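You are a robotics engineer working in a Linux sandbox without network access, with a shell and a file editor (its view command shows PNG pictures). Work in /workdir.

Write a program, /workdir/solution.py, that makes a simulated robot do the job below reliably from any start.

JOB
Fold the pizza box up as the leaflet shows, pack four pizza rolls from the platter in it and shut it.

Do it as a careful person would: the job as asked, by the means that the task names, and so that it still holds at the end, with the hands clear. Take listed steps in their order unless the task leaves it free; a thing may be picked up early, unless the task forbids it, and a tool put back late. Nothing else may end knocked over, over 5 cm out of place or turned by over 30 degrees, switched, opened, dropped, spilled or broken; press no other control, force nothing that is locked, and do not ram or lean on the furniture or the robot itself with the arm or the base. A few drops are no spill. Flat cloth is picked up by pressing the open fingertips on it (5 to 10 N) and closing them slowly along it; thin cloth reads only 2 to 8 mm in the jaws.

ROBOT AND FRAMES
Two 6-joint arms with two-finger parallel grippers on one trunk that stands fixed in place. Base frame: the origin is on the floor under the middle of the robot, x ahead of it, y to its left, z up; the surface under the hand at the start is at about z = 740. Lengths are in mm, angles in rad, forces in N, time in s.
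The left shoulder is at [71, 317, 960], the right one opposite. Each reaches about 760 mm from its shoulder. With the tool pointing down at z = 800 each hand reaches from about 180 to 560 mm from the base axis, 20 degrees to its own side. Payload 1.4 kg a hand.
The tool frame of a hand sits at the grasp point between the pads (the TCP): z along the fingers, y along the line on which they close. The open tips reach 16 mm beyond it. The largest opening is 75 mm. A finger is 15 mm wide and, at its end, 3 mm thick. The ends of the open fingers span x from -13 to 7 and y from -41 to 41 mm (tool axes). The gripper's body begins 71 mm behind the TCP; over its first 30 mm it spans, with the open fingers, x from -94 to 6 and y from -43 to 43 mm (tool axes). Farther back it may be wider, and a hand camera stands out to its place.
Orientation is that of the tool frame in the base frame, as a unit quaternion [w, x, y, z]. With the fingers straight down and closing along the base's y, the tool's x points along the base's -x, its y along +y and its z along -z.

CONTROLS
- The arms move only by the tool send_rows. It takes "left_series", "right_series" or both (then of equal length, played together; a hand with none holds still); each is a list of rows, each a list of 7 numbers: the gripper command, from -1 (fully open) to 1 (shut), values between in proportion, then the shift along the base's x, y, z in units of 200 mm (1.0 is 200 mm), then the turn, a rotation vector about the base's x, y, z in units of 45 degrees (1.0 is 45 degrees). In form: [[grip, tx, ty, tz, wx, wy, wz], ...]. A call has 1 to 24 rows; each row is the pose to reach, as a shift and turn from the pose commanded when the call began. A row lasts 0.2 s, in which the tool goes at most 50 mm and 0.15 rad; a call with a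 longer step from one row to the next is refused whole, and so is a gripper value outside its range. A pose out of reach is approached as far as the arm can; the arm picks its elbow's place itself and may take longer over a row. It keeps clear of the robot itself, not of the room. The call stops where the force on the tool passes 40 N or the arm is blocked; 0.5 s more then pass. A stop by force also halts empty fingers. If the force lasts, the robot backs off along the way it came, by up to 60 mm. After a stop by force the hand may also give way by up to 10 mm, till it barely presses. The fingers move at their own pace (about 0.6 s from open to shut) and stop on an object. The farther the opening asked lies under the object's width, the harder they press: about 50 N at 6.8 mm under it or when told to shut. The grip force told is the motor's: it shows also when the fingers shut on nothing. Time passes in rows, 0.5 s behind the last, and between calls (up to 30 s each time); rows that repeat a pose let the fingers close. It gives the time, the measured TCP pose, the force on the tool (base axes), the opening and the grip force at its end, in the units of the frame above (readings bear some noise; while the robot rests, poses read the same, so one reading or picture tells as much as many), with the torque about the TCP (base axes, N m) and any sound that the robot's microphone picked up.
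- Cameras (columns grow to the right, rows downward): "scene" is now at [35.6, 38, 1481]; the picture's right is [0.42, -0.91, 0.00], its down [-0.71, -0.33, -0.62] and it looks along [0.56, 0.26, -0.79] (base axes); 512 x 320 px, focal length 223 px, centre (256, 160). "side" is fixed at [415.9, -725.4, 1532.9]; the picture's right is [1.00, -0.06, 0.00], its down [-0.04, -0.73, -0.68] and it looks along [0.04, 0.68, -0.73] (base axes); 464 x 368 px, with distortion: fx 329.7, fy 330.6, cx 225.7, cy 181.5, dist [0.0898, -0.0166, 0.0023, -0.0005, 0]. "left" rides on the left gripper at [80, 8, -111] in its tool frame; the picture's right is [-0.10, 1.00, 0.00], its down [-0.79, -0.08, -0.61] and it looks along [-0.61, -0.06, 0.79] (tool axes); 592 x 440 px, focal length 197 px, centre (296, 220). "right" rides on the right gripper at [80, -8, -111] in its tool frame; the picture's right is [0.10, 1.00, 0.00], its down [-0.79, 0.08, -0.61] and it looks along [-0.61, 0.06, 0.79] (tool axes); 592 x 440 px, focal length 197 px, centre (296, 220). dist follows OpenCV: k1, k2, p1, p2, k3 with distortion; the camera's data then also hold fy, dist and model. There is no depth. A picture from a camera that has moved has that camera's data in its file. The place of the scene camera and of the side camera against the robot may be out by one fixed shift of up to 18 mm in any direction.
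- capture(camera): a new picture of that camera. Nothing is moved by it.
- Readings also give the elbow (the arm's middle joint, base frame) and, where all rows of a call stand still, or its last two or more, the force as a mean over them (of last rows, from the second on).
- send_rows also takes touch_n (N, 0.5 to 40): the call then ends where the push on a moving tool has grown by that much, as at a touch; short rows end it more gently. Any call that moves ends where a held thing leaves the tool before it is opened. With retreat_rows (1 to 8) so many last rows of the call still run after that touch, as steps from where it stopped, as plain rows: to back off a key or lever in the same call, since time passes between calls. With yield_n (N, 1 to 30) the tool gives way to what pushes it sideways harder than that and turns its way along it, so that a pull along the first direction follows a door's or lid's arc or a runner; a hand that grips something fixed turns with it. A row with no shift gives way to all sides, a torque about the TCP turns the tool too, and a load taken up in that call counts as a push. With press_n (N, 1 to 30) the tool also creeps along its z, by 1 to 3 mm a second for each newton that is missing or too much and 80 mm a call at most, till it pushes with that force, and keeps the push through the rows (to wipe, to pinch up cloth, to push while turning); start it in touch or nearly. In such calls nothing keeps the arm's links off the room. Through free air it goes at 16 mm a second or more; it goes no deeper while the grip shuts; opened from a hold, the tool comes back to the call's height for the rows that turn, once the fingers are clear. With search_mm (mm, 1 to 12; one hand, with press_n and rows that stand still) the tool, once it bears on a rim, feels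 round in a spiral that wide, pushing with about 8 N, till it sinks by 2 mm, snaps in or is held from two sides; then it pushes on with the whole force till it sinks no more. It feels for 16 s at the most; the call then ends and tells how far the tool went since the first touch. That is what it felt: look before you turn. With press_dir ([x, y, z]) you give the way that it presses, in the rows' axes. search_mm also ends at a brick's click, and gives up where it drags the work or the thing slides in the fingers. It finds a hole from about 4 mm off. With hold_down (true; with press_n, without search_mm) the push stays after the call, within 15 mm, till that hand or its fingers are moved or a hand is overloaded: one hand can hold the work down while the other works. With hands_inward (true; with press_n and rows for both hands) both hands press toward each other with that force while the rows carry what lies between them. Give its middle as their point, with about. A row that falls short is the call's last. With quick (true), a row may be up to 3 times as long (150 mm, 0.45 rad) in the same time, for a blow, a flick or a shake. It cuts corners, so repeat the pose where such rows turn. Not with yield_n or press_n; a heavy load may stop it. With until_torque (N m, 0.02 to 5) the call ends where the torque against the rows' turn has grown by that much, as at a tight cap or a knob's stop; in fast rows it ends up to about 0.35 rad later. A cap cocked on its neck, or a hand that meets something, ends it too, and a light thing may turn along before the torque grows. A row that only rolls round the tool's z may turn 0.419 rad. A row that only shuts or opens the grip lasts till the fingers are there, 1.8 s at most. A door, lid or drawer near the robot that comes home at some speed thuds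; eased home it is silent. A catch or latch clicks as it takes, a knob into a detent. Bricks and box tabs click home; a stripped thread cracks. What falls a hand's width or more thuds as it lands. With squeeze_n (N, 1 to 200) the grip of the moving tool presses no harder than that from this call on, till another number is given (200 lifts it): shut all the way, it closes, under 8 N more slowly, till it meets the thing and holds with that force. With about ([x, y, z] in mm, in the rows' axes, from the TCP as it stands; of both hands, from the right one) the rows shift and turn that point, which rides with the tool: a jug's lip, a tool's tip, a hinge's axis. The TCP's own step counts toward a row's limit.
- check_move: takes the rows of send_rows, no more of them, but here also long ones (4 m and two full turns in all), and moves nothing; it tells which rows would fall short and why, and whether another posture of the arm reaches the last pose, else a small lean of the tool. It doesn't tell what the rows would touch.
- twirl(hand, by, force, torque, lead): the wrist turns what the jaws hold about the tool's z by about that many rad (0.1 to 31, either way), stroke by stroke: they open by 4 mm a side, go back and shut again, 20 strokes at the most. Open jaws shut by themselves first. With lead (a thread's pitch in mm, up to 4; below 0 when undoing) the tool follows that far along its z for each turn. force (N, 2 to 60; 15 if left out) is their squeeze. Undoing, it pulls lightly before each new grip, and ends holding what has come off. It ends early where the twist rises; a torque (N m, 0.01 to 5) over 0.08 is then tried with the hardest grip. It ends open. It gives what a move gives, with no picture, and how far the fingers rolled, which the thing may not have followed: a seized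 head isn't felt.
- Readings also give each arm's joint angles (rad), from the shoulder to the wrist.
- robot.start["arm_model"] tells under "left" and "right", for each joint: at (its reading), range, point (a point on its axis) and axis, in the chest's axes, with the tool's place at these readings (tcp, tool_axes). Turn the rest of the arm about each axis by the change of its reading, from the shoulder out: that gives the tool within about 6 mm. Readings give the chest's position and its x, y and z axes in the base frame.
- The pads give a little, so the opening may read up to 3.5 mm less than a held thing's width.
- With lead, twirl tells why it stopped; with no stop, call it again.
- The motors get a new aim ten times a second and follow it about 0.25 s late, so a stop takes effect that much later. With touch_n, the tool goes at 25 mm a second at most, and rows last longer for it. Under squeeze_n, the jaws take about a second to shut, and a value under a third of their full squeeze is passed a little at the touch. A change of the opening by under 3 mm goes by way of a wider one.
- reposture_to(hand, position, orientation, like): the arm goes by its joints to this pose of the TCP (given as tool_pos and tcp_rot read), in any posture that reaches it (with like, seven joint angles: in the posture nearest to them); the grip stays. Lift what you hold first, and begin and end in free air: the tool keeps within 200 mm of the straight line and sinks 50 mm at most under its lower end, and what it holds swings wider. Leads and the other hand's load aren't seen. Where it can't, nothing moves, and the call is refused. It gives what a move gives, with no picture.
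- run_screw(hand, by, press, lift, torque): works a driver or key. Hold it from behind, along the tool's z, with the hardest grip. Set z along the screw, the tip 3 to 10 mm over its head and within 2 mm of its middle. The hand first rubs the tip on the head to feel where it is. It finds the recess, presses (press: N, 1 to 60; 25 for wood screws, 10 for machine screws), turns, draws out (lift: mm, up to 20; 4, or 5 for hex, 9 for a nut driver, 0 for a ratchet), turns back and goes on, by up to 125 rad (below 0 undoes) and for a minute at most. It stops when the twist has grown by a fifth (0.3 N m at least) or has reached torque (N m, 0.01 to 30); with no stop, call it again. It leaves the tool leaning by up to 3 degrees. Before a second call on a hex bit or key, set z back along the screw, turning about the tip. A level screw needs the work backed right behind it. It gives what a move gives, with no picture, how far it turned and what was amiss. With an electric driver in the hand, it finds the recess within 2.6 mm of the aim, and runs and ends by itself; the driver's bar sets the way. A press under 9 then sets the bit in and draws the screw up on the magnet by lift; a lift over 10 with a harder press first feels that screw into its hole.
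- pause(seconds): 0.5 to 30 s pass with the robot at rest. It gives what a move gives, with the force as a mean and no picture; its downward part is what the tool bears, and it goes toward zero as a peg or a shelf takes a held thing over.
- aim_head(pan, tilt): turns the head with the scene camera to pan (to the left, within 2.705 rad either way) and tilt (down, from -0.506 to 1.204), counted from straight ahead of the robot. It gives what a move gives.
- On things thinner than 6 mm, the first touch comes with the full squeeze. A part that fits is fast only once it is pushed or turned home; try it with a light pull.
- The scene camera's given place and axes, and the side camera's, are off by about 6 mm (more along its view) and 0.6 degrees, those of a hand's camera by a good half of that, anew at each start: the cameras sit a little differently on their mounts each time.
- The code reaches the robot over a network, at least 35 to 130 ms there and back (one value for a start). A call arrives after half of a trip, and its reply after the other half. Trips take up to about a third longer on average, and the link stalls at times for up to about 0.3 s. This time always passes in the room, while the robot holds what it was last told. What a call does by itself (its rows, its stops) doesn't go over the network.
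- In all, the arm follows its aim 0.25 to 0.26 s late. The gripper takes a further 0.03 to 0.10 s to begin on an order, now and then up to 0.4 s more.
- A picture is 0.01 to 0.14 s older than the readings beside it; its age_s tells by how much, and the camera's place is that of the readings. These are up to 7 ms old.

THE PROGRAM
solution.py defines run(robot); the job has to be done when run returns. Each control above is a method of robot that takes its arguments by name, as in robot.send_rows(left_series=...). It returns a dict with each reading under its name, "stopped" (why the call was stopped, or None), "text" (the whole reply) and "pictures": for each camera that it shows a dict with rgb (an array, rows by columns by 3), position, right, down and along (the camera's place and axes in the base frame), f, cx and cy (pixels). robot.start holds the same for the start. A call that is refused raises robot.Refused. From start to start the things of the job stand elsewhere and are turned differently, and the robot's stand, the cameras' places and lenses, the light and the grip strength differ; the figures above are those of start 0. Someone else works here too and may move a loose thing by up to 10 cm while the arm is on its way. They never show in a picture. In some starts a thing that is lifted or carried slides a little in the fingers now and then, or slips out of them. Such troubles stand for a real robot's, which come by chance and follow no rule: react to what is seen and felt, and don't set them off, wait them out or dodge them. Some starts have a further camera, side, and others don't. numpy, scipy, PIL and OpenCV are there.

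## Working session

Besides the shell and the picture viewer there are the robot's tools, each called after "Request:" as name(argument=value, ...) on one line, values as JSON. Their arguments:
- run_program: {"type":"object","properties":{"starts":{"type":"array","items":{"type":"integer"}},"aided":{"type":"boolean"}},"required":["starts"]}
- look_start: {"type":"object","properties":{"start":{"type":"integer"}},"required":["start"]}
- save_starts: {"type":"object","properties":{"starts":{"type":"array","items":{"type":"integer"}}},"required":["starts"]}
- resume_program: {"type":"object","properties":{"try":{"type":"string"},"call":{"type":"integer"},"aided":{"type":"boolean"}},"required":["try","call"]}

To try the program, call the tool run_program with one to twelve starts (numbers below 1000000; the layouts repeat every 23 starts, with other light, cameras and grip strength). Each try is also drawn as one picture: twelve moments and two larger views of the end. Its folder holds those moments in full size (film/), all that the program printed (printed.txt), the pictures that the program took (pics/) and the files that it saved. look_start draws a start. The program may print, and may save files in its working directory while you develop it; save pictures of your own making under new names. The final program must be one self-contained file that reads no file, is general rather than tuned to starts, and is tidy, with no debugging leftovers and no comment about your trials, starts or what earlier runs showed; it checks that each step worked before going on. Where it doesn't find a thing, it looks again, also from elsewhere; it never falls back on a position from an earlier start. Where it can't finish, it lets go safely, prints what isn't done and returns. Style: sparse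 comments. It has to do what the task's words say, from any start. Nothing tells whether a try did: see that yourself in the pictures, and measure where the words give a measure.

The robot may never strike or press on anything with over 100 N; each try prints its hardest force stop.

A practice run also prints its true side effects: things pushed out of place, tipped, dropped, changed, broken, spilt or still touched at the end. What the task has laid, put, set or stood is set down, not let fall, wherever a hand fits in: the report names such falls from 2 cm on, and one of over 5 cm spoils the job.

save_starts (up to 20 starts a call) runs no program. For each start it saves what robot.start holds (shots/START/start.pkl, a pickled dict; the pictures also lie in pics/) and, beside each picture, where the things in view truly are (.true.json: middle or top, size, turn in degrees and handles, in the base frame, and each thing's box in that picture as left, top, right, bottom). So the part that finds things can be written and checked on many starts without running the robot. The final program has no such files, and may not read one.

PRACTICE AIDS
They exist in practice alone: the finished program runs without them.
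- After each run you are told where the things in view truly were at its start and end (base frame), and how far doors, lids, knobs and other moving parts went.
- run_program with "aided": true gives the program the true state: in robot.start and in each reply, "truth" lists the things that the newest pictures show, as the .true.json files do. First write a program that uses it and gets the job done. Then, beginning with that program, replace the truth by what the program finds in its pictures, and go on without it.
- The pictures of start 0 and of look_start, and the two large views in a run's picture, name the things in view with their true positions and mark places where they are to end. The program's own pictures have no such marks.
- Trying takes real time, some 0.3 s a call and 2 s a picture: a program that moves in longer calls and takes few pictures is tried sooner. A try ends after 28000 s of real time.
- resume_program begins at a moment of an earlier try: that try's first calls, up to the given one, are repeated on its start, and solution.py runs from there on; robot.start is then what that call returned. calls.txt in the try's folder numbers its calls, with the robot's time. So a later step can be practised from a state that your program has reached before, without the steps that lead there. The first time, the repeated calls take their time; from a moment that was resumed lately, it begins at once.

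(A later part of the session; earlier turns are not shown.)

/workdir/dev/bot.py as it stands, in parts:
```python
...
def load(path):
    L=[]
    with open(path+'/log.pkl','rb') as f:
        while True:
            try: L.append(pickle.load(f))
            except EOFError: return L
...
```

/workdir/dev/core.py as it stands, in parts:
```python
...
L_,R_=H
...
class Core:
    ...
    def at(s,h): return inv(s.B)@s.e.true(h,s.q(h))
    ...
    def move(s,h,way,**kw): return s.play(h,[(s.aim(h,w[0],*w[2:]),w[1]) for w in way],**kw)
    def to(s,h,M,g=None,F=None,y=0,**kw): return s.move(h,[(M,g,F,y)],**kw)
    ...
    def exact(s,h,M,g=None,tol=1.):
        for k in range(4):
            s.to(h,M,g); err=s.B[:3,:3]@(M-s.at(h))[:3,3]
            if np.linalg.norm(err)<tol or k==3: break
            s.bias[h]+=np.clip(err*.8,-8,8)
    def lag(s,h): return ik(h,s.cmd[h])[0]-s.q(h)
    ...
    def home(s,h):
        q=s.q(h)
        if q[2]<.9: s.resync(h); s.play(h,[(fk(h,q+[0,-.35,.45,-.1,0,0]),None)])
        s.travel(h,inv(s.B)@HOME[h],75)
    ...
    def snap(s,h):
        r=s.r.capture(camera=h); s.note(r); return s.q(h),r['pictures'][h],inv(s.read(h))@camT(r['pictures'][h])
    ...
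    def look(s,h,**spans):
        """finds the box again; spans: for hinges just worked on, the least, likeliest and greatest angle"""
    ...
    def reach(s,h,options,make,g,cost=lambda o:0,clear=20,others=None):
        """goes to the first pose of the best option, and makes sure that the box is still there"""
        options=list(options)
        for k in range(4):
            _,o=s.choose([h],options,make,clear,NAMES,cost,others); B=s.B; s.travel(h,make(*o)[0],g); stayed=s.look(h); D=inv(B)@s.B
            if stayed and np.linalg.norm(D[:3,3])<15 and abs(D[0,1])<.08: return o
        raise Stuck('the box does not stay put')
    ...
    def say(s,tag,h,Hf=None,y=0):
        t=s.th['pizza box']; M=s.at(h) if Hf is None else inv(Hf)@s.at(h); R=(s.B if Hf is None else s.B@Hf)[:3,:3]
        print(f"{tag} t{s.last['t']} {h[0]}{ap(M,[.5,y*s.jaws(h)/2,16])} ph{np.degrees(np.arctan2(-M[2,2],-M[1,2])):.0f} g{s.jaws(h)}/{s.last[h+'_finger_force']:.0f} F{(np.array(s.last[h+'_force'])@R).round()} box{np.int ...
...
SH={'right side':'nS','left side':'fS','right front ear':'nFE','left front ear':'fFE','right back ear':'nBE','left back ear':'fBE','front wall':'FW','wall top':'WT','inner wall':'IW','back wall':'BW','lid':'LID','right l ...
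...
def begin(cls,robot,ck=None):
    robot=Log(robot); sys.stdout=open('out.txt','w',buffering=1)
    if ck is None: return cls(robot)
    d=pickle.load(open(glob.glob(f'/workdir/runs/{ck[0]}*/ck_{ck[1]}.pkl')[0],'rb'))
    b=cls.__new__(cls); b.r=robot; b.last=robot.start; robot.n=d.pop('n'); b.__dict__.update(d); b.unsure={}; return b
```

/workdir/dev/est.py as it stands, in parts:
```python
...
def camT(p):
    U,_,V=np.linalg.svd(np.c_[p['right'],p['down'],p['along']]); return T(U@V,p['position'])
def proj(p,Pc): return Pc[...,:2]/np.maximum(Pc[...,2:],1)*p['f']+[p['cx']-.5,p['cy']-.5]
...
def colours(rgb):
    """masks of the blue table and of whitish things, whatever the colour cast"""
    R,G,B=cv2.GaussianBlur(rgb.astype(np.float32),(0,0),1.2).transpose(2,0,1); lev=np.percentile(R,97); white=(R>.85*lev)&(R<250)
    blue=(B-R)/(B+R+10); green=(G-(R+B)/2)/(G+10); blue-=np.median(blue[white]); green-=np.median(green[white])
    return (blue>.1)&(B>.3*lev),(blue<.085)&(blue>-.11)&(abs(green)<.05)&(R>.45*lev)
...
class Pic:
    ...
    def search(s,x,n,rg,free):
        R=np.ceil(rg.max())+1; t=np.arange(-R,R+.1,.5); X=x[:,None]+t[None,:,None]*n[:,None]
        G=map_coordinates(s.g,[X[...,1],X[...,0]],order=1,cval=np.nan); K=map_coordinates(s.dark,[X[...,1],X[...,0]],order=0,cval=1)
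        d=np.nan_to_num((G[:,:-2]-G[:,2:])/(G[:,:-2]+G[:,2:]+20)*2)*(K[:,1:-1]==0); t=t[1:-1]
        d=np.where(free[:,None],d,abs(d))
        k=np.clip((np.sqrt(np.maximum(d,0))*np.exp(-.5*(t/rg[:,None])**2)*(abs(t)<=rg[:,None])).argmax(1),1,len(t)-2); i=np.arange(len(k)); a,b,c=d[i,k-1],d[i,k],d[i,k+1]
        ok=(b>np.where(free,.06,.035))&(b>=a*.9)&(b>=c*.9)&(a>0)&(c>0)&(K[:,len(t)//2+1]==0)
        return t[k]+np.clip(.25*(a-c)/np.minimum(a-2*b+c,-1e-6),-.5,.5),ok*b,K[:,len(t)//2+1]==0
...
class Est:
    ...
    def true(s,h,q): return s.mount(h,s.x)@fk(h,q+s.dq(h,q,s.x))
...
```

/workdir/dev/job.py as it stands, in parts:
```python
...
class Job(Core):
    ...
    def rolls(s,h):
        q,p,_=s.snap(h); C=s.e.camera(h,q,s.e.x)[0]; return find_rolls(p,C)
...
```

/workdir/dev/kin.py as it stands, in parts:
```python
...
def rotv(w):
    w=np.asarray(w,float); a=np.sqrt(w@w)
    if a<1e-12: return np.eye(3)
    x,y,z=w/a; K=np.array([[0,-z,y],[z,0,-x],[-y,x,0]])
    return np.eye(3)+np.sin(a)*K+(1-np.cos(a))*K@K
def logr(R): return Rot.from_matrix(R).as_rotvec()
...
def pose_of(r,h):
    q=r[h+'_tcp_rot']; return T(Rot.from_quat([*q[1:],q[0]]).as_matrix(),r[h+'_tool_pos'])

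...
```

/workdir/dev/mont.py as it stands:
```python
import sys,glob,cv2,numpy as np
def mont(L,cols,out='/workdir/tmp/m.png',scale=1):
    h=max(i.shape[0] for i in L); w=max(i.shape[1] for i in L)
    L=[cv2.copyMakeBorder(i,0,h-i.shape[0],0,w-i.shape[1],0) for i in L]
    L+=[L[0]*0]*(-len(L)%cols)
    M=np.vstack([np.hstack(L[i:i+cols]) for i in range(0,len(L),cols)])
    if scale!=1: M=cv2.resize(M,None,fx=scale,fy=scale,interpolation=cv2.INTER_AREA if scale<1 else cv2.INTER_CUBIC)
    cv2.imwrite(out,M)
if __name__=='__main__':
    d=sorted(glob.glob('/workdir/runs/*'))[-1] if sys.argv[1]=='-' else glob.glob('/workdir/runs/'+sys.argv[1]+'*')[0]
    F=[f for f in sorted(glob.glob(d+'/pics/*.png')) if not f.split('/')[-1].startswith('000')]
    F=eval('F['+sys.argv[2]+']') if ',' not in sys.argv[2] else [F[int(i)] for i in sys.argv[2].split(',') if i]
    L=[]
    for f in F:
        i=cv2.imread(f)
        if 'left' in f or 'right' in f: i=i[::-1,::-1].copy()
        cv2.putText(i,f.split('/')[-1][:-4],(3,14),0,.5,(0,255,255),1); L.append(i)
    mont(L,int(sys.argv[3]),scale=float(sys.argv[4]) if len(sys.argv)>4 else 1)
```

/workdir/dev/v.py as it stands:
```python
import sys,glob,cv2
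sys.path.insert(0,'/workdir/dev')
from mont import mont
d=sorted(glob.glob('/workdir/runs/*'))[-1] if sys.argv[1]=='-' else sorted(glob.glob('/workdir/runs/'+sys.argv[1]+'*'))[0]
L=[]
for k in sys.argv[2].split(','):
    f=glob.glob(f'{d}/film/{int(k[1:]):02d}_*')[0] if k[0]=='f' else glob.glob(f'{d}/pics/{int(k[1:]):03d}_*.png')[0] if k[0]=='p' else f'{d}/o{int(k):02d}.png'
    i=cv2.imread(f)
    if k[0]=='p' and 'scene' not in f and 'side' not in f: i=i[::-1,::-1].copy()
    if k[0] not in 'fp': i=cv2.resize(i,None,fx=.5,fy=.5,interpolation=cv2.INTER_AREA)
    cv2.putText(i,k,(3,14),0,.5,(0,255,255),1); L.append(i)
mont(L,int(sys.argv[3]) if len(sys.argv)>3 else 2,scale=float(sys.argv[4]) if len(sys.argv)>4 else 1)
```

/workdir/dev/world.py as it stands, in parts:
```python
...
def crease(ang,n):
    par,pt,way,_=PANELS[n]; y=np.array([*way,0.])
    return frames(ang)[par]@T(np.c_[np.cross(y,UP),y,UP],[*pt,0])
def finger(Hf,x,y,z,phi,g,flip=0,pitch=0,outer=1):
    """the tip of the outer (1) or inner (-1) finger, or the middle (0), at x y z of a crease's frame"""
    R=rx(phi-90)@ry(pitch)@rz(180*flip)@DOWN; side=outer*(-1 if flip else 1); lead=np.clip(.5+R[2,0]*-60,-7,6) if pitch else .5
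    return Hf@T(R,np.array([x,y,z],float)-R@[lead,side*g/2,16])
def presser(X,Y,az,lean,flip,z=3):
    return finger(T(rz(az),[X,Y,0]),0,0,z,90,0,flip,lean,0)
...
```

```bash
cd /workdir; cat runs/066_start3/out.txt runs/066_start8/out.txt | cut -c1-200
```

```text
start t14.4 r[-27.2  30.6  70.3] ph92 g75.1/0 F[-0. -2.  0.] box[ 484 -270  741],-43,0 
press (15,) t19.3 r[-1.   2.1  3.1] ph91 g75.1/0 F[-3.  4.  8.] box[ 484 -270  741],-43,0 
dragged [ 446.7 -238.1] -23 t21.2 r[ 6.8 36.9  5. ] ph87 g74.8/0 F[ 2. -5.  7.] box[ 467 -258  741],-41,0 
dragged [ 398.8 -197. ] 0 t23.4 r[ 3.9 99.2  4.4] ph88 g74.8/0 F[ 5. -4.  6.] box[ 429 -237  741],-37,0 
  look 6 r [-50, -51, -42, 186] (239, 0.95, 0.9) hand [-0.4  1.8 -0.5] box [ 12.4 -34.1 -36.8]  
after t24.4 r[17.4 33.  47.9] ph88 g75.1/0 F[ 0.  0. -2.] box[ 429 -237  741],-37,0 
  choose 0.99 right (30,) 0.38 77
  look 7 r [205] (209, 0.97, 2.9) hand [-0.6  1.   0.6] box [-1.2 -1.2 -0.3]  
press (30,) t29.8 r[0.1 2.  2.9] ph90 g75.1/0 F[-2.  2.  8.] box[ 429 -237  741],-37,0 
dragged [ 408.  -220.8] -20 t31.6 r[ 7.4 10.5  3.7] ph89 g74.8/0 F[ 3. -4.  6.] box[ 428 -236  741],-37,0 
dragged [ 394.1 -201. ] -0 t33.6 r[14.4 33.2  3.3] ph88 g74.8/0 F[ 2. -3.  5.] box[ 420 -231  741],-36,0 
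  look 8 r [-35, -37, -39, 158] (205, 0.95, 5.1) hand [-0.8  0.2 -0.3] box [  5.1 -25.6 -35.6]  
after t34.6 r[13.9 22.5 45.6] ph89 g75.1/0 F[-1.  0. -3.] box[ 419 -231  741],-36,0 
start t15.5 r[-24.2  33.   70.8] ph90 g74.9/0 F[-6. -3. -2.] box[ 403 -276  741],38,0 
press (210,) t21.7 r[-0.6  0.4  3.9] ph90 g74.9/0 F[-1. -2. 10.] box[ 403 -276  741],38,0 
dragged [ 401.5 -258.6] 20 t23.5 r[20.  -6.   5.7] ph91 g74.6/0 F[-5.  5. 10.] box[ 405 -266  741],37,0 
dragged [ 397.6 -216.3] 1 t25.5 r[ 56.4 -28.4   4.5] ph91 g74.9/0 F[-4.  1.  9.] box[ 408 -238  741],35,0 
  look 6 r [-25, -24, -23, 125] (165, 0.92, 3.2) hand [-1.3  3.1  0.3] box [ 14.4 -21.8  34.5]  
after t26.5 r[29.   1.7 47. ] ph91 g74.9/0 F[ 0.  2. -2.] box[ 407 -238  742],35,0 
  choose 1.0 right (180,) 0.29 72
  look 7 r [153] (156, 0.97, 1.0) hand [0.3 0.1 0.5] box [ 0.2 -0.4 -0.1]  
press (180,) t32.6 r[-2.2  0.2  4.4] ph90 g74.9/0 F[-1. -1.  9.] box[ 407 -238  741],35,0 
dragged [ 413.6 -240.9] 19 t34.4 r[-4.5  1.1  5.2] ph91 g74.9/0 F[-6. -0. 12.] box[ 407 -236  741],34,0 
dragged [ 403.2 -220.5] -1 t36.5 r[18.7 -1.5  6.7] ph91 g74.6/0 F[-5.  3. 15.] box[ 399 -210  741],33,0 
  look 8 r [-39, -41, -45, 206] (260, 0.98, 1.0) hand [-0.2 -1.  -0.3] box [-1.6  9.  34.5]  
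after t37.5 r[-10.    6.6  45.8] ph91 g74.9/0 F[-1. -4. -2.] box[ 398 -210  741],33,0 
```

```bash
cd /workdir; cat tmp/blk.py; grep -l "was blocked" runs/*/out.txt | tr '\n' ' '; cat tmp/lay.py | head -20; python3 - <<'E'
import json,glob,pickle
d=pickle.load(open(glob.glob('shots/3/start.pkl')[0],'rb'))
print([k for k in d if k!='text'], d['pictures']['scene'].keys())
print(glob.glob('shots/3/pics/*'))
E
```

```text
import sys; sys.path.insert(0,'/workdir/dev')
from job import *
np.set_printoptions(precision=2)
L=load(glob.glob('/workdir/runs/'+sys.argv[1]+'*')[0])
for i,(name,kw,r) in enumerate(L):
    if name=='send_rows' and r['stopped'] and 'blocked' in r['text']:
        h='left' if 'left_series' in kw else 'right'
        prev=[x[2] for x in L[:i] if h+'_tool_pos' in x[2]][-1]; A=pose_of(prev,h)
        for row in kw[h+'_series']:
            M=T(rotv(np.array(row[4:])*np.pi/4)@A[:3,:3],A[:3,3]+np.array(row[1:4])*200); print(M[:3,3].round(),*ik(h,M))
        print(r['text'][:900])
runs/016_start12/out.txt runs/017_start12/out.txt runs/020_start12/out.txt runs/035_start12/out.txt runs/037_start12/out.txt runs/037_start35/out.txt runs/038_start35/out.txt runs/038_start58/out.txt runs/039_start58/out.txt runs/040_start58/out.txt runs/050_start58/out.txt runs/051_start58/out.txt runs/054_start58/out.txt runs/058_start58/out.txt runs/060_start58/out.txt import json,glob,numpy as np
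for s in range(23):
    th={}; rolls=set()
    for f in glob.glob(f'shots/{s}/pics/*.true.json'):
        for t in json.load(open(f))['things']:
            if t['name']=='pizza roll': rolls.add(tuple(t['centre']))
            elif not t['name'].startswith('pizza box '): th[t['name']]=t
    b=th.pop('pizza box')
    print(s,b['centre'][:2],round((b['yaw']+360)%360-180),{k:(v.get('centre') or v.get('top'),v.get('size'),v.get('yaw')) for k,v in th.items()},np.mean(list(rolls),0).round()[:2] if rolls else None,len(rolls))
['stopped', 't', 'left_tool_pos', 'left_tcp_rot', 'left_force', 'left_wrist_torque', 'left_finger_gap', 'left_finger_force', 'left_joint angles', 'left_elbow', 'right_tool_pos', 'right_tcp_rot', 'right_force', 'right_wrist_torque', 'right_finger_gap', 'right_finger_force', 'right_joint angles', 'right_elbow', 'chest position', 'chest axes', 'head pan, tilt', 'pictures', 'arm_model'] dict_keys(['position', 'right', 'down', 'along', 'f', 'cx', 'cy', 'age_s', 'rgb'])
['shots/3/pics/000_scene.png', 'shots/3/pics/000_left.json', 'shots/3/pics/000_left.png', 'shots/3/pics/000_side.true.json', 'shots/3/pics/000_scene.json', 'shots/3/pics/000_scene.true.json', 'shots/3/pics/000_right.true.json', 'shots/3/pics/000_right.png', 'shots/3/pics/000_left.true.json', 'shots/3/pics/000_side.json', 'shots/3/pics/000_right.json', 'shots/3/pics/000_side.png']
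```

```bash
cd /workdir; cat > tmp/blk2.py <<'E'
import sys,re; sys.path.insert(0,'/workdir/dev')
from job import *
np.set_printoptions(precision=2)
ok=[];bl=[]
for d in sorted(glob.glob('/workdir/runs/0[3-6]*')):
    try: L=load(d)
    except Exception: continue
    cmd={h:pose_of(L[0][2],h) for h in H}
    for name,kw,r in L[1:]:
        if name!='send_rows': continue
        for h in H:
            if h+'_series' not in kw: continue
            rows=kw[h+'_series']; A=cmd[h]; P=lambda row:T(rotv(np.array(row[4:])*np.pi/4)@A[:3,:3],A[:3,3]+np.array(row[1:4])*200); R=pose_of(r,h)
            k=len(rows)
            if r['stopped']: k=int(re.search(r'row (\d+)',r['text']).group(1))
            M=P(rows[k-1]); lag=(np.linalg.norm(M[:3,3]-R[:3,3]),np.linalg.norm(logr(M[:3,:3]@R[:3,:3].T)),ik(h,M)[0]-ik(h,R)[0])
            if r['stopped'] and 'blocked' in r['text']: bl.append((d[-11:],r['t'],k,len(rows),*lag))
            elif not r['stopped'] and 'out of reach' not in r['text'] and lag[0]>40: ok.append((d[-11:],r['t'],k,len(rows),*lag))
            cmd[h]=R if r['stopped'] or 'out of reach' in r['text'] else M
f=lambda t:f'{t[0]} {t[1]} row {t[2]}/{t[3]} {t[4]:.0f}mm {t[5]:.2f}rad {t[6]}'
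print('blocked'); [print(f(t)) for t in bl[-14:]]
print('ok',len(ok)); [print(f(t)) for t in sorted(ok,key=lambda t:-t[5])[:5]]; [print(f(t)) for t in sorted(ok,key=lambda t:-t[4])[:4]]
print(np.percentile([t[4] for t in ok],[25,50,75,90]),np.percentile([t[5] for t in ok],[25,50,75,90]))
E
python3 tmp/blk2.py
```

```text
blocked
039_start58 112.4 row 5/5 118mm 0.38rad [ 0.01  0.09  0.07  0.21 -0.12  0.05]
040_start58 291.1 row 5/5 109mm 0.33rad [-0.01  0.08  0.06  0.19 -0.02  0.04]
040_start58 305.3 row 5/5 98mm 0.29rad [-0.    0.05  0.07  0.17 -0.03  0.03]
040_start58 336.9 row 2/2 97mm 0.29rad [-0.    0.06  0.06  0.16 -0.    0.03]
040_start58 352.4 row 5/5 100mm 0.32rad [ 0.    0.06  0.05  0.21 -0.02  0.04]
040_start58 464.5 row 5/5 100mm 0.31rad [-0.01  0.06  0.06  0.18 -0.01  0.03]
050_start58 309.9 row 14/14 85mm 0.16rad [ 0.03 -0.31  0.5  -0.02  0.03  0.02]
051_start58 316.7 row 2/2 62mm 0.04rad [ 0.01 -0.33  0.47 -0.11  0.01  0.05]
054_start58 618.9 row 2/2 177mm 0.61rad [-0.    0.15  0.11  0.34  0.22 -0.11]
054_start58 622.6 row 13/13 173mm 0.58rad [-0.    0.1   0.12  0.38  0.11 -0.09]
058_start58 353.1 row 5/5 111mm 0.36rad [-0.01  0.07  0.06  0.22 -0.04  0.04]
058_start58 366.3 row 5/5 98mm 0.31rad [-0.    0.06  0.06  0.18 -0.03  0.03]
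058_start58 401.8 row 5/5 119mm 0.40rad [-0.    0.05  0.06  0.28 -0.02  0.04]
060_start58 561.1 row 5/5 126mm 0.42rad [ 0.    0.08  0.06  0.27 -0.01  0.05]
ok 481
034_start12 78.0 row 3/3 152mm 0.48rad [-0.    0.15  0.09  0.24 -0.09  0.04]
053_start58 596.0 row 16/16 80mm 0.48rad [-0.02  0.15  0.    0.22  0.2   0.07]
034_start12 80.2 row 8/8 149mm 0.47rad [-0.    0.15  0.08  0.23 -0.09  0.04]
054_start58 617.4 row 1/1 125mm 0.42rad [-0.01  0.13  0.1   0.12  0.27 -0.1 ]
035_start12 23.9 row 3/3 113mm 0.41rad [-0.01  0.07 -0.01 -0.45  0.02 -0.08]
034_start12 78.0 row 3/3 152mm 0.48rad [-0.    0.15  0.09  0.24 -0.09  0.04]
034_start12 80.2 row 8/8 149mm 0.47rad [-0.    0.15  0.08  0.23 -0.09  0.04]
036_start12 139.2 row 5/5 126mm 0.40rad [ 0.    0.1   0.08  0.2  -0.13  0.05]
054_start58 617.4 row 1/1 125mm 0.42rad [-0.01  0.13  0.1   0.12  0.27 -0.1 ]
[ 64.26  75.95  89.26 102.19] [0.14 0.19 0.26 0.32]
```

```bash
cd /workdir; cat > tmp/lay2.py <<'E'
import sys,json; sys.path.insert(0,'dev')
from job import *
for k in range(23):
    th={}; rolls=set(); d=pickle.load(open(f'shots/{k}/start.pkl','rb'))
    for f in glob.glob(f'shots/{k}/pics/*.true.json'):
        for t in json.load(open(f))['things']:
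            if t['name']=='pizza roll': rolls.add(tuple(t['centre']))
            else: th[t['name']]=t
    b=th['pizza box']; p=th.get('platter'); pl=d['pictures']['scene']; C=camT(pl)
    g=np.stack(np.meshgrid(np.arange(150,500,2.),np.arange(-150,600,5.)),-1); u=np.float32(proj(pl,ap(inv(C),np.dstack([g,np.full(g.shape[:2],740)]))))
    m=cv2.remap(np.uint8(colours(pl['rgb'])[0]),u,None,cv2.INTER_NEAREST); edge=150+2*np.argmax(m.mean(0)>.12)
    out=''
    if p:
        sx,sy=p['size'][:2]; G=np.stack(np.meshgrid(np.linspace(-sx/2,sx/2,40),np.linspace(-sy/2,sy/2,40)),-1).reshape(-1,2)@rz(p['yaw'])[:2,:2].T+p['centre'][:2]
        x=max(385,edge+70); out=f"platter {np.int_(p['centre'][:2])} near {G[:,1].min():.0f} strip {np.r_[G[abs(G[:,0]-x)<92,1],999].min():.0f}"
    l=[t for n,t in th.items() if 'leaf' in n]
    print(k,np.int_(b['centre']),round((b['yaw']+360)%360-180),'edge',edge,out,l and(np.int_(l[0].get('centre') or l[0].get('top')),l[0].get('size')),np.round(d['chest position']))
E
python3 tmp/lay2.py; python3 dev/v.py 061 74,77 2 1
```

```text
0 [451 -81 741] 8 edge 276  [] [ -0.  -0. 960.]
1 [354 -84 741] 1 edge 200 platter [368 226] near 116 strip 116 [] [  0.   0. 960.]
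2 [ 414 -140  741] 11 edge 270 platter [492 200] near 75 strip 101 [] [ -0.   0. 960.]
3 [ 484 -270  741] -43 edge 274  [] [ -0.   0. 960.]
4 [ 438 -247  741] -31 edge 244  [] [ -0.  -0. 960.]
5 [ 442 -213  741] -44 edge 210 platter [467 187] near 72 strip 91 [] [ -0.   0. 960.]
6 [448 -66 741] 19 edge 248 platter [580 238] near 107 strip 243 [] [  0.   0. 960.]
7 [ 534 -105  741] -7 edge 278 platter [521 226] near 120 strip 143 [] [  0.  -0. 960.]
8 [ 403 -276  741] 38 edge 210 platter [419 207] near 80 strip 80 [] [ -0.  -0. 960.]
9 [ 496 -313  741] 9 edge 304 platter [498 125] near -6 strip 32 [] [ -0.   0. 960.]
10 [ 496 -164  741] 9 edge 336  [] [ -0.   0. 960.]
11 [ 427 -237  741] 11 edge 238 platter [468 186] near 60 strip 60 [] [ -0.  -0. 960.]
12 [ 390 -195  741] 2 edge 196 platter [443 200] near 65 strip 65 [] [  0.  -0. 960.]
13 [ 450 -240  741] -21 edge 312  [] [ -0.   0. 960.]
14 [479 -61 741] -9 edge 262 platter [469 308] near 211 strip 217 [] [ -0.  -0. 960.]
15 [ 359 -200  741] 21 edge 192  [] [  0.  -0. 960.]
16 [ 450 -257  741] 11 edge 228 platter [420 171] near 64 strip 64 [] [  0.  -0. 960.]
17 [ 504 -207  741] -26 edge 268 platter [491 143] near 9 strip 31 [] [ -0.  -0. 960.]
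18 [503 -91 741] -14 edge 158  [] [ -0.  -0. 960.]
19 [ 418 -198  741] 33 edge 260 platter [462 148] near 15 strip 17 [] [ -0.   0. 960.]
20 [ 447 -263  741] 15 edge 268 platter [475 137] near 4 strip 4 [] [ -0.  -0. 960.]
21 [ 479 -295  741] 6 edge 254  [] [ -0.   0. 960.]
22 [445 -63 741] -1 edge 262 platter [525 330] near 201 strip 225 [] [  0.   0. 960.]
```

View /workdir/tmp/m.png

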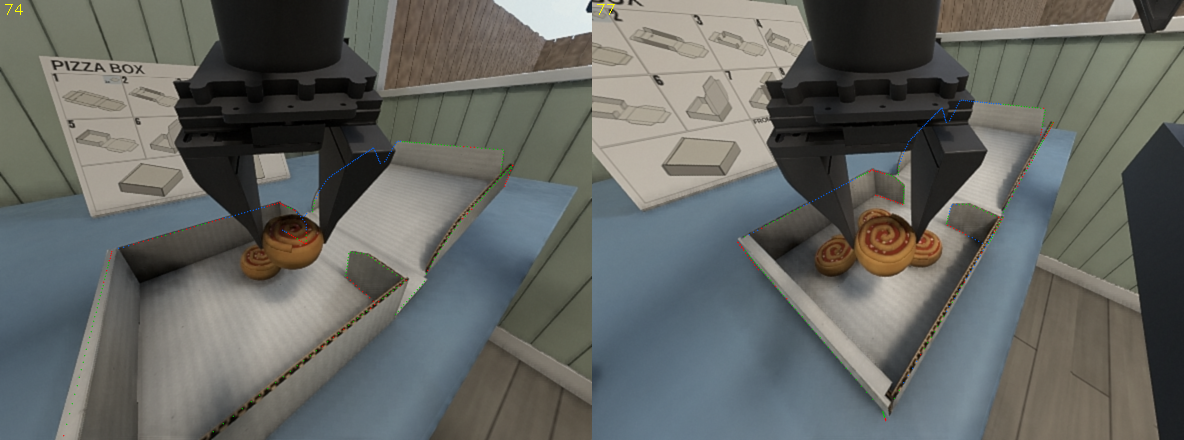

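View /workdir/shots/10/pics/000_scene.png

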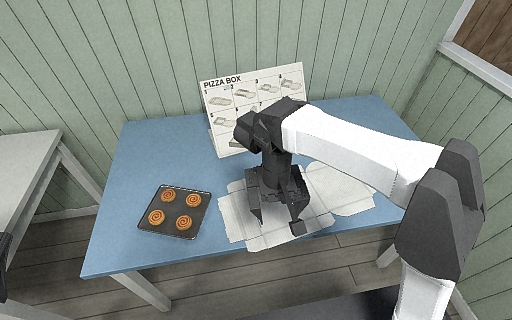

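```bash
cd /workdir; python3 -c "import black" 2>&1; python3 -c "import autopep8" 2>&1; python3 -c "import yapf" 2>&1; python3 -c "import pyflakes" 2>&1; python3 -V; head -12 runs/052_start58/out.txt | cut -c1-170; grep -h -B1 -A3 "click" runs/05[3-7]*/out.txt | cut -c1-170 | head -12; grep -h "^pinch\|^crimp\|^squeeze" runs/04[0-4]*/out.txt | cut -c1-150 | tail -8; cat runs/065*/out.txt | cut -c1-150 | head -24
```

```text
Traceback (most recent call last):
  File "<string>", line 1, in <module>
    import black
ModuleNotFoundError: No module named 'black'
Traceback (most recent call last):
  File "<string>", line 1, in <module>
    import autopep8
ModuleNotFoundError: No module named 'autopep8'
Traceback (most recent call last):
  File "<string>", line 1, in <module>
    import yapf
ModuleNotFoundError: No module named 'yapf'
Traceback (most recent call last):
  File "<string>", line 1, in <module>
    import pyflakes
ModuleNotFoundError: No module named 'pyflakes'
Python 3.13.15
   > 289.5 ['stopped in row 2 (left hand): the held thing left the tool; the commanded pose is now the measured one']
shut t289.5 l[ 5.4 -7.9 18.1] ph89 g12.6/3 F[-0.  1.  1.] box[ 384 -197  743],2,1 IW=106 FW=90 WT=69 nFE=90 fFE=90 nS=88 fS=88
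shut t291.1 l[ 4.8 -6.6 18.1] ph89 g8.9/32 F[-2.  2. -0.] box[ 384 -197  743],2,1 IW=109 FW=90 WT=71 nFE=90 fFE=90 nS=88 fS=88
roll4 t291.9 l[ 4.8 -7.2 17.5] ph92 g8.9/32 F[-5.  7.  2.] box[ 385 -197  743],1,1 IW=107 FW=90 WT=73 nFE=90 fFE=90 nS=88 fS=88
roll8 t293.2 l[  3.9 -10.5  15.9] ph95 g9.6/33 F[ 3. -2.  3.] box[ 383 -200  742],1,0 IW=105 FW=90 WT=75 nFE=90 fFE=90 nS=88 fS=89
roll12 t294.5 l[  5.  -11.2  14.6] ph98 g11.5/34 F[-1.  5.  6.] box[ 384 -202  741],0,0 IW=103 FW=90 WT=77 nFE=90 fFE=90 nS=88 fS=89
REACH left -0.08
roll16 t295.8 l[  2.6 -10.   14.3] ph99 g12.2/34 F[2. 2. 9.] box[ 383 -201  742],0,0 IW=103 FW=90 WT=78 nFE=90 fFE=90 nS=88 fS=89
   > 296.7 ['stopped in row 2 (left hand): the force on the tool passed its limit at 40 N (the readings are from after the stop); the commanded pose is now the mea']
open t296.7 l[ 3.3 -7.7 11.2] ph99 g35.1/0 F[-2.  2.  0.] box[ 383 -201  742],1,0 FW=90 IW=102 WT=77 nFE=90 fFE=90 nS=88 fS=89
up t297.7 l[ 3.4 -2.6 76.3] ph91 g35.1/0 F[ 1. -2.  0.] box[ 383 -201  743],1,1 WT=77 IW=102 FW=90 nS=88 nFE=90 fFE=90 fS=89
  look 35 l [67, 66, 63, 77] (106, 0.86, 4.9) hand [10.6 -1.5  0.1] box [16.9 -6.8 -0.2] nBE:84/71 
rock (45, 0, 30)
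   > 571.9 ['heard: click, click']
rock20 t577.0 r[ 5.5 92.6 57.1] ph88 g1.9/52 F[ 3. -1.  4.] box[ 363 -184  757],1,8 nBE=73 BW=7 fBE=84 nW=91
rock40 t578.4 r[-16.   89.9  85.6] ph87 g2.2/52 F[ 4. -0.  3.] box[ 366 -200  780],0,20 nBE=74 BW=14 fBE=84 nW=91 LID=6
rock60 t579.8 r[-53.2  87.1 108.2] ph88 g1.9/52 F[ 3. -3.  4.] box[ 368 -233  801],-1,29 nBE=74 BW=15 fBE=84 nW=91 LID=14
crimp fW (-10, 1, 84, 147) l 18 g 26
pinch nW (20, 0) N21 sq13 phi86 a0.6 85.7 [-19.6   3.1] g67.3/0 F[-1. 23.] | 87.2 [-7.8  0.6] g53.3/5 F[ 2. 22.] | g38.5 a6.8 => 6.8
pinch nW (20, 0) N21 sq13 phi85.2 a6.8 85.1 [-20.3   3.4] g67.3/0 F[ 1. 25.] | 87.1 [-2.8  0. ] g47.4/11 F[ 5. 25.] | g37.7 a40.4 => 18.2
pinch nW (20, 0) N21 sq13 phi86.8 a18.2 86.7 [-21.6   2. ] g66.6/0 F[ 0. 22.] | 87.4 [-15.5   0.5] g56.2/9 F[ 2. 22.] | g38.5 a56.2 => 29.6
crimp nW (20, 0, 84, 120) l 18 g 26
squeeze nW (20, 0) d 40 end 18.7
pinch FL (35, 1) N21 sq13 phi86 a1.2 87.6 [-22.3  -1.4] g67.3/0 F[ 2. 21.] | 87.3 [-21.2  -1.4] g59.6/12 F[ 0. 21.] | g37.7 a36.0 => 20.4
crimp FL (35, 1, 84, 141) l 13 g 30
72 BW 90 piv[355.0, -257.0, 789.0] t762.3 r[  -5.8 -117.    92.8] ph64 g0.0/40 F[-4. -0.  1.] box[ 354 -161  741],0,0 LID=70 FL=55 fW=87 nW=88
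tip 107.73340684996043 89.6016260275538
ready t765.5 l[117.2   1.2  73.4] ph90 g0.0/40 F[-2. -5. -2.] box[ 354 -161  741],0,0 FL=55 LID=70 fW=87 nW=88
tuck[108.  75.] BW 91 piv[355.0, -257.0, 789.0] t767.1 l[108.9  -1.7  71.5] ph90 g0.0/41 F[ 1. -1.  1.] box[ 354 -161  741],0,0 FL=58 LID=70 fW=87 nW=
[53.7]
tuck[97. 69.] BW 90 piv[355.0, -257.0, 789.0] t768.9 l[101.4  -1.3  64.5] ph90 g0.0/40 F[ 0. -3. -0.] box[ 354 -161  741],0,0 FL=72 LID=71 fW=87 nW=88
[47.3]
tuck[87. 64.] BW 89 piv[355.0, -258.0, 789.0] t770.6 l[89.8 -0.5 58.5] ph90 g0.0/40 F[-1. -6. -2.] box[ 354 -161  741],0,0 FL=89 LID=72 fW=87 nW=88
[38.5]
tuck[77. 59.] BW 89 piv[355.0, -259.0, 789.0] t772.4 l[78.1  0.1 55.5] ph90 g0.0/40 F[ 5.  1. -2.] box[ 354 -161  741],0,0 FL=105 LID=72 fW=87 nW=88
[29.4]
76 BW 89 piv[355.0, -258.0, 789.0] t774.0 r[  -4.8 -117.    89.5] ph66 g0.0/40 F[3. 3. 6.] box[ 354 -161  741],0,0 FL=107 LID=72 fW=87 nW=88
80 BW 88 piv[355.0, -260.0, 789.0] t775.6 r[  -5.6 -118.3   78.3] ph68 g0.0/40 F[-1.  3.  4.] box[ 354 -162  741],0,0 FL=106 LID=80 fW=87 nW=88
tuck[84 59] BW 88 piv[355.0, -260.0, 789.0] t777.2 l[81.8  2.7 57.2] ph90 g0.0/40 F[-1. -1. -1.] box[ 354 -162  741],0,0 FL=102 LID=80 fW=87 nW=88
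85 BW 87 piv[355.0, -263.0, 789.0] t778.8 r[  -6.4 -121.    67.5] ph69 g0.0/40 F[-0.  1.  3.] box[ 354 -163  741],0,0 FL=90 LID=87 fW=87 nW=88
out BW 87 piv[355.0, -263.0, 789.0] t780.0 l[116.    0.   85.1] ph90 g0.0/40 F[4. 6. 0.] box[ 354 -164  741],0,0 LID=87 FL=90 nW=88 BW=87 nBE=89
88 BW 87 piv[355.0, -262.0, 789.0] t780.8 r[  -6.5 -123.7   59.2] ph69 g0.0/40 F[-0.  1.  2.] box[ 354 -164  741],0,0 LID=90 FL=90 nW=88 BW=88 nBE=90
92 BW -272 piv[355.0, -262.0, 789.0] t781.6 r[  -6.4 -124.4   51.2] ph70 g0.0/40 F[-0.  0.  4.] box[ 354 -164  741],0,0 LID=92 FL=88 nW=88 BW=88 nBE=9
95 BW -271 piv[355.0, -261.0, 789.0] t783.2 r[  -7.1 -124.7   48.7] ph70 g0.0/40 F[-0.  0.  6.] box[ 354 -164  741],0,0 LID=93 FL=87 nW=88 BW=89 nBE=9
MARK down 566
off5 BW -271 piv[355.0, -261.0, 789.0] t784.4 r[26.2 -2.9 65.2] ph75 g0.0/40 F[ 0.  1. -0.] box[ 354 -164  741],0,0 LID=93 FL=87 nW=88 BW=89 nBE=91
off10 BW -271 piv[355.0, -261.0, 789.0] t785.1 r[25.8 -2.6 69.8] ph75 g0.0/40 F[ 1. -0. -2.] box[ 354 -164  741],0,0 LID=93 FL=87 nW=88 BW=89 nBE=91
off20 BW -271 piv[355.0, -261.0, 789.0] t786.1 r[26.  -2.1 78.7] ph75 g0.0/39 F[ 0. -0. -1.] box[ 354 -164  741],0,0 LID=93 FL=87 nW=88 BW=89 nBE=91
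off40 BW -271 piv[355.0, -261.0, 789.0] t787.3 r[25.9 -2.7 99.5] ph75 g0.0/41 F[-1.  1. -2.] box[ 354 -164  741],0,0 LID=93 FL=87 nW=88 BW=89 nBE=91
```

```bash
cd /workdir; grep -H -B2 -A2 "click" runs/05[3-9]*/out.txt runs/06*/out.txt | cut -c6-190 | head -24; python3 - <<'E'
import sys; sys.path.insert(0,'dev')
from job import *
for run in('049','052','053','054','055','056','057','058','065'):
    L=load(glob.glob(f'runs/{run}*')[0]); prev=None; out=[]
    for n,kw,r in L:
        if 't' in r: t=r['t']
        w={SH[x['name'][10:]]:x['now'] for x in r.get('truth') or [] if x['name'][10:] in('wall top','inner wall')}
        if 'WT' in w and (prev is None or abs(w['WT']-prev)>1.5): prev=w['WT']; out.append((t,w['WT'],w.get('IW')))
        if 'click' in r.get('text',''): out.append((t,'CLICK'))
    print(run,out[-7:])
E
```

```text
053_start58/out.txt-RESYNC [118.7 105.3 -15.5]
053_start58/out.txt-rock (45, 0, 30)
053_start58/out.txt:   > 571.9 ['heard: click, click']
053_start58/out.txt-rock20 t577.0 r[ 5.5 92.6 57.1] ph88 g1.9/52 F[ 3. -1.  4.] box[ 363 -184  757],1,8 nBE=73 BW=7 fBE=84 nW=91
053_start58/out.txt-rock40 t578.4 r[-16.   89.9  85.6] ph87 g2.2/52 F[ 4. -0.  3.] box[ 366 -200  780],0,20 nBE=74 BW=14 fBE=84 nW=91 LID=6

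062_start58/out.txt-74 BW 87 piv[354.0, -261.0, 789.0] t770.0 r[  -5.4 -113.8   99.3] ph65 g0.0/40 F[ 2.  7. 12.] box[ 354 -162  741],0,0 LID=70 FL=74 fW=87 nW=88
062_start58/out.txt-79 BW 89 piv[355.0, -259.0, 789.0] t771.5 r[  -6.2 -117.9   90.9] ph66 g0.0/40 F[ 3.  6. 14.] box[ 354 -162  741],0,0 FL=87 LID=72 fW=87 nW=88
062_start58/out.txt:   > 773.1 ['heard: click, click']
062_start58/out.txt-84 BW 90 piv[355.0, -258.0, 789.0] t773.1 r[  -6.6 -119.1   90.5] ph67 g0.0/40 F[ 3.  9. 22.] box[ 355 -162  741],0,0 FL=88 LID=71 fW=87 nW=88
062_start58/out.txt-out BW 85 piv[363.0, -230.0, 789.0] t774.2 l[121.4  -5.   53.1] ph89 g0.0/40 F[-5. -4. -6.] box[ 360 -130  741],2,0 FL=75 LID=76 fW=87 nW=87
049 [(282.6, 85.0, 73.2), (289.5, 69.5, 105.3), (293.7, 71.3, 108.8), (294.5, 73.4, 106.9), (295.8, 75.8, 104.5), (297.2, 79.5, 101.0), (297.2, 'CLICK')]
052 [(288.3, 83.9, 80.9), (289.5, 69.0, 105.8), (291.1, 71.1, 109.0), (291.9, 73.0, 107.2), (293.2, 75.0, 105.3), (294.5, 77.2, 103.2), (544.5, 75.5, 103.4)]
053 [(505.9, 76.8, 102.2), (571.9, 80.8, 98.2), (571.9, 'CLICK'), (575.6, 85.2, 93.9)]
054 [(505.9, 76.8, 102.2), (616.6, 75.0, 103.9)]
055 [(574.0, 76.8, 102.1), (619.9, 78.6, 100.4)]
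056 [(574.0, 76.8, 102.1)]
057 [(624.8, 75.6, 103.3)]
058 [(308.1, 76.8, 102.2)]
065 [(759.8, 76.4, 102.5)]
```

```bash
cd /workdir/dev; cat > exp.py <<'E'
from job import *
def run(robot):
    s=begin(Job,robot,('052','seat')); s.home(L_); h=R_; s.show=['FW','WT','IW']
    pose=lambda az,z:presser(90,0,az,0,0,z)
    o=s.reach(h,[(90,),(270,)],lambda az:[pose(az,90),pose(az,52)],70); s.exact(h,pose(*o,60),70,1.); s.say(f'above {o}',h)
    for N in(0,8,14,19,23,27,31):
        s.to(h,pose(*o,52),70,[0,0,-N]); s.say(f'N{N}',h)
        if 'click' in s.last['text']: break
    s.to(h,pose(*o,100)); s.say('up',h); s.look(h); s.say('up',h)
E
```

```text
(no output)
```

Request:
resume_program(try="052_start58", call=217, aided=true)

```text
start 58: the program ran to its end; ended at 323 s after 16 calls; force stops 0; side effects: none; picture: runs/067_start58/film.png
truly, at the start (base frame, mm): pizza box middle [390.0, -195.0, 741.0], turned -178.0 degrees; pizza roll middle [379.0, 193.0, 754.0], turned -41.0 degrees; pizza box inside top [390.0, -197.0, 743.0], turned -178.0 degrees; pizza roll middle [506.0, 207.0, 754.0], turned -161.0 degrees; pizza roll middle [441.0, 264.0, 754.0], turned 119.0 degrees; pizza roll middle [444.0, 136.0, 754.0], turned 39.0 degrees; pizza box right front ear middle [270.0, -76.0, 741.0], turned to -0.0 degrees (shut 90.0, open 0.0); pizza box right side middle [274.0, -199.0, 741.0], turned to 0.0 degrees (shut 90.0, open 0.0); pizza box front wall middle [386.0, -74.0, 741.0], turned to -0.0 degrees (shut 90.0, open 0.0); pizza box wall top middle [385.0, -47.0, 741.0], turned to -0.0 degrees (shut 90.0, open 0.0); pizza box inner wall middle [384.0, -20.0, 741.0], turned to 0.0 degrees (shut 90.0, open 0.0); platter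 middle [443.0, 200.0, 745.0], turned -41.0 degrees; pizza box right back ear middle [278.0, -319.0, 741.0], turned to 0.0 degrees (shut 90.0, open 0.0); pizza box left front ear middle [501.0, -69.0, 741.0], turned to -0.0 degrees (shut 90.0, open 0.0); pizza box back wall middle [394.0, -316.0, 741.0], turned to -0.0 degrees (shut 90.0, open 0.0); pizza box left side middle [505.0, -192.0, 741.0], turned to 0.0 degrees (shut 90.0, open 0.0)
truly, at the end (base frame, mm): pizza box middle [383.0, -201.0, 741.0], turned -179.0 degrees; pizza roll middle [379.0, 193.0, 754.0], turned -41.0 degrees; pizza box inside top [383.0, -203.0, 743.0], turned -179.0 degrees; pizza roll middle [506.0, 207.0, 754.0], turned -161.0 degrees; pizza roll middle [441.0, 264.0, 754.0], turned 119.0 degrees; pizza roll middle [444.0, 136.0, 754.0], turned 39.0 degrees; pizza box wall top middle [381.0, -107.0, 790.0], turned to 76.8 degrees (shut 90.0, open 0.0); pizza box inner wall middle [381.0, -111.0, 767.0], turned to 102.2 degrees (shut 90.0, open 0.0); pizza box front wall middle [381.0, -104.0, 766.0], turned to 89.6 degrees (shut 90.0, open 0.0); pizza box left side middle [475.0, -200.0, 766.0], turned to 88.6 degrees (shut 90.0, open 0.0); pizza box right side middle [290.0, -202.0, 766.0], turned to 88.4 degrees (shut 90.0, open 0.0); pizza box left back ear middle [449.0, -296.0, 766.0], turned to 83.9 degrees (shut 90.0, open 0.0); pizza box right back ear middle [318.0, -303.0, 766.0], turned to 71.6 degrees (shut 90.0, open 0.0); pizza box back wall middle [384.0, -322.0, 741.0], turned to -0.0 degrees (shut 90.0, open 0.0); platter middle [443.0, 200.0, 745.0], turned -41.0 degrees; pizza box lid middle [386.0, -437.0, 741.0], turned to -0.0 degrees (shut 90.0, open 0.0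)
truly, parts that move: pizza box right front ear turns from 90 (shut) to 0 (open) degrees: -0 at the start, -0 to -0 on the way, -0 at the end; pizza box right side turns from 90 (shut) to 0 (open) degrees: 0 at the start, 0 to 88.4 on the way, 88.4 at the end; pizza box front wall turns from 90 (shut) to 0 (open) degrees: -0 at the start, -0 to 89.6 on the way, 89.6 at the end; pizza box wall top turns from 90 (shut) to 0 (open) degrees: -0 at the start, -0 to 76.8 on the way, 76.8 at the end; pizza box inner wall turns from 90 (shut) to 0 (open) degrees: 0 at the start, 0 to 102.2 on the way, 102.2 at the end; pizza box right back ear turns from 90 (shut) to 0 (open) degrees: 0 at the start, 0 to 71.6 on the way, 71.6 at the end; pizza box left front ear turns from 90 (shut) to 0 (open) degrees: -0 at the start, -0 to -0 on the way, -0 at the end; pizza box back wall turns from 90 (shut) to 0 (open) degrees: -0 at the start, -0 to -0 on the way, -0 at the end
```

```bash
cd /workdir; dev/o
```

```text
above (270,) t316.1 r[90.1  1.2 59. ] ph90 g69.9/0 F[-2.  1. -2.] box[ 383 -201  741],1,0 WT=77 IW=102 FW=90
N0 t316.9 r[90.3 -1.  56. ] ph89 g69.9/0 F[1. 1. 1.] box[ 383 -201  741],1,0 WT=77 IW=102 FW=90
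N8 t317.6 r[86.3  1.8 37.9] ph90 g69.9/0 F[-0.  0.  1.] box[ 383 -201  741],1,0 WT=77 IW=102 FW=90
N14 t318.4 r[83.1  2.7 26.4] ph90 g69.9/0 F[1. 0. 1.] box[ 383 -201  741],1,0 IW=102 WT=77 FW=90
N19 t319.2 r[80.3  5.5 16.1] ph91 g69.9/0 F[-3.  7.  2.] box[ 383 -201  741],1,0 IW=102 FW=90 WT=77
N23 t320.0 r[77.5  5.9  8.2] ph91 g69.9/0 F[ 1. -2. -1.] box[ 383 -201  741],1,0 IW=102 FW=90 WT=77
N27 t320.8 r[76.2  6.6  4.9] ph91 g69.9/0 F[-0. -0.  4.] box[ 383 -201  741],1,0 IW=102 FW=90 WT=77
N31 t321.6 r[76.9  6.5  4.2] ph91 g69.9/0 F[ 3. -5.  7.] box[ 383 -201  741],1,0 IW=102 FW=90 WT=77
up t322.8 r[ 90.7  -0.5 103. ] ph90 g69.9/0 F[ 1. -2. -2.] box[ 383 -201  741],1,0 WT=77 IW=102 FW=90
up t322.8 r[ 90.9  -0.4 102.9] ph90 g69.9/0 F[ 1. -2. -2.] box[ 383 -201  741],1,0 WT=77 IW=102 FW=90
```

```bash
cd /workdir; ls runs/067*/ runs/067*/pics | tr '\n' ' '; python3 - <<'E'
import sys; sys.path.insert(0,'dev')
from job import *
L=load(glob.glob('runs/067*')[0])
for n,kw,r in L[-12:]:
    if 't' in r: print(n,r['t'],r['right_tool_pos'],pose_of(r,'right')[:3,:3].round(2).tolist() if n=='x' else '')
E
python3 dev/v.py 067 36,37 2 1
```

```text
runs/067_start58/: calls.txt film film.png log.pkl o37.png o38.png out.txt pics printed.txt solution.py  runs/067_start58/pics: 263_right.json 263_right.png 277_right.json 277_right.png send_rows 314.5 [382.2, -110.9, 812.9] 
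send_rows 315.3 [382.1, -111.4, 812.8] 
send_rows 316.1 [381.6, -111.1, 813.0] 
send_rows 316.9 [383.6, -110.9, 809.9] 
send_rows 317.6 [380.8, -114.6, 791.8] 
send_rows 318.4 [379.9, -117.6, 780.3] 
send_rows 319.2 [377.1, -120.3, 770.0] 
send_rows 320.0 [376.6, -122.9, 762.0] 
send_rows 320.8 [376.0, -124.2, 758.7] 
send_rows 321.6 [376.1, -123.5, 758.0] 
send_rows 322.8 [383.5, -110.6, 857.0] [ WARN:0@0.018] global loadsave.cpp:275 findDecoder imread_('/workdir/runs/067_start58/o36.png'): can't open/read file: check file path/integrity
Traceback (most recent call last):
  File "/workdir/dev/v.py", line 10, in <module>
    if k[0] not in 'fp': i=cv2.resize(i,None,fx=.5,fy=.5,interpolation=cv2.INTER_AREA)
                           ~~~~~~~~~~^^^^^^^^^^^^^^^^^^^^^^^^^^^^^^^^^^^^^^^^^^^^^^^^^
cv2.error: OpenCV(4.12.0) /io/opencv/modules/imgproc/src/resize.cpp:4208: error: (-215:Assertion failed) !ssize.empty() in function 'resize'
```

View /workdir/tmp/m.png

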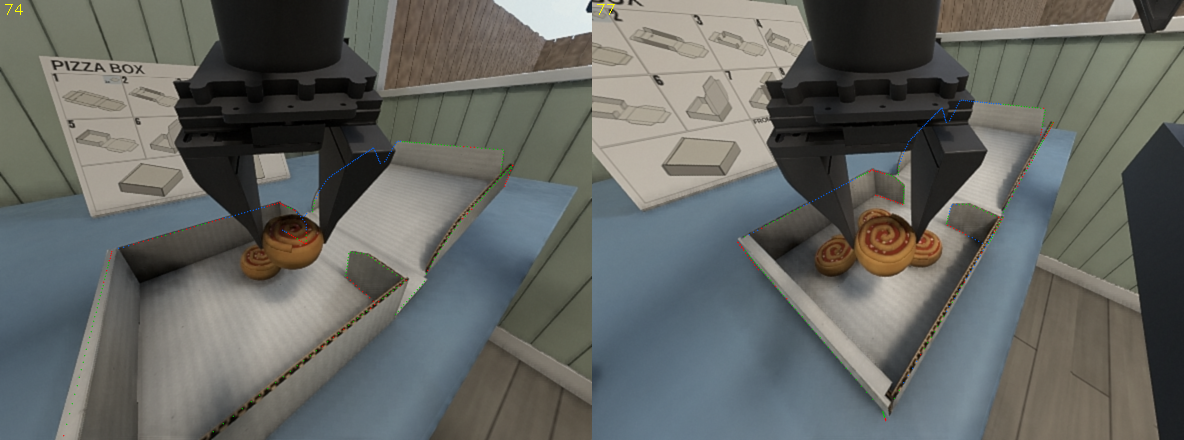

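```bash
cd /workdir/dev; cat > exp.py <<'E'
from job import *
def run(robot):
    s=begin(Job,robot,('052','seat')); s.home(L_); h=R_; s.show=['FW','WT','IW']
    pose=lambda fl,z,X=93.3:finger(crease(s.ang*0,'FW'),0,X-96.6,z-1.5,90,0,fl,0,0)
    o=s.reach(h,[(0,),(1,)],lambda fl:[pose(fl,90),pose(fl,30)],34); s.exact(h,pose(*o,32),34,1.); s.move(h,[(pose(*o,32),0)]*2); s.say(f'grip {o}',h)
    X=ap(s.at(h),[0,0,16])[0]-1; s.to(h,pose(*o,32),24); s.to(h,pose(*o,62),24); s.exact(h,pose(*o,56,X),0,.8); s.say('above',h); s.snap(h)
    for N in(0,5,12,18,23,27,31):
        s.to(h,pose(*o,50,X),0,[0,0,-N]); s.say(f'N{N}',h)
        if 'click' in s.last['text'] or ap(s.at(h),[0,0,16])[2]<44: break
    s.to(h,pose(*o,100)); s.say('up',h); s.look(h); s.say('up',h)
E
```

```text
(no output)
```

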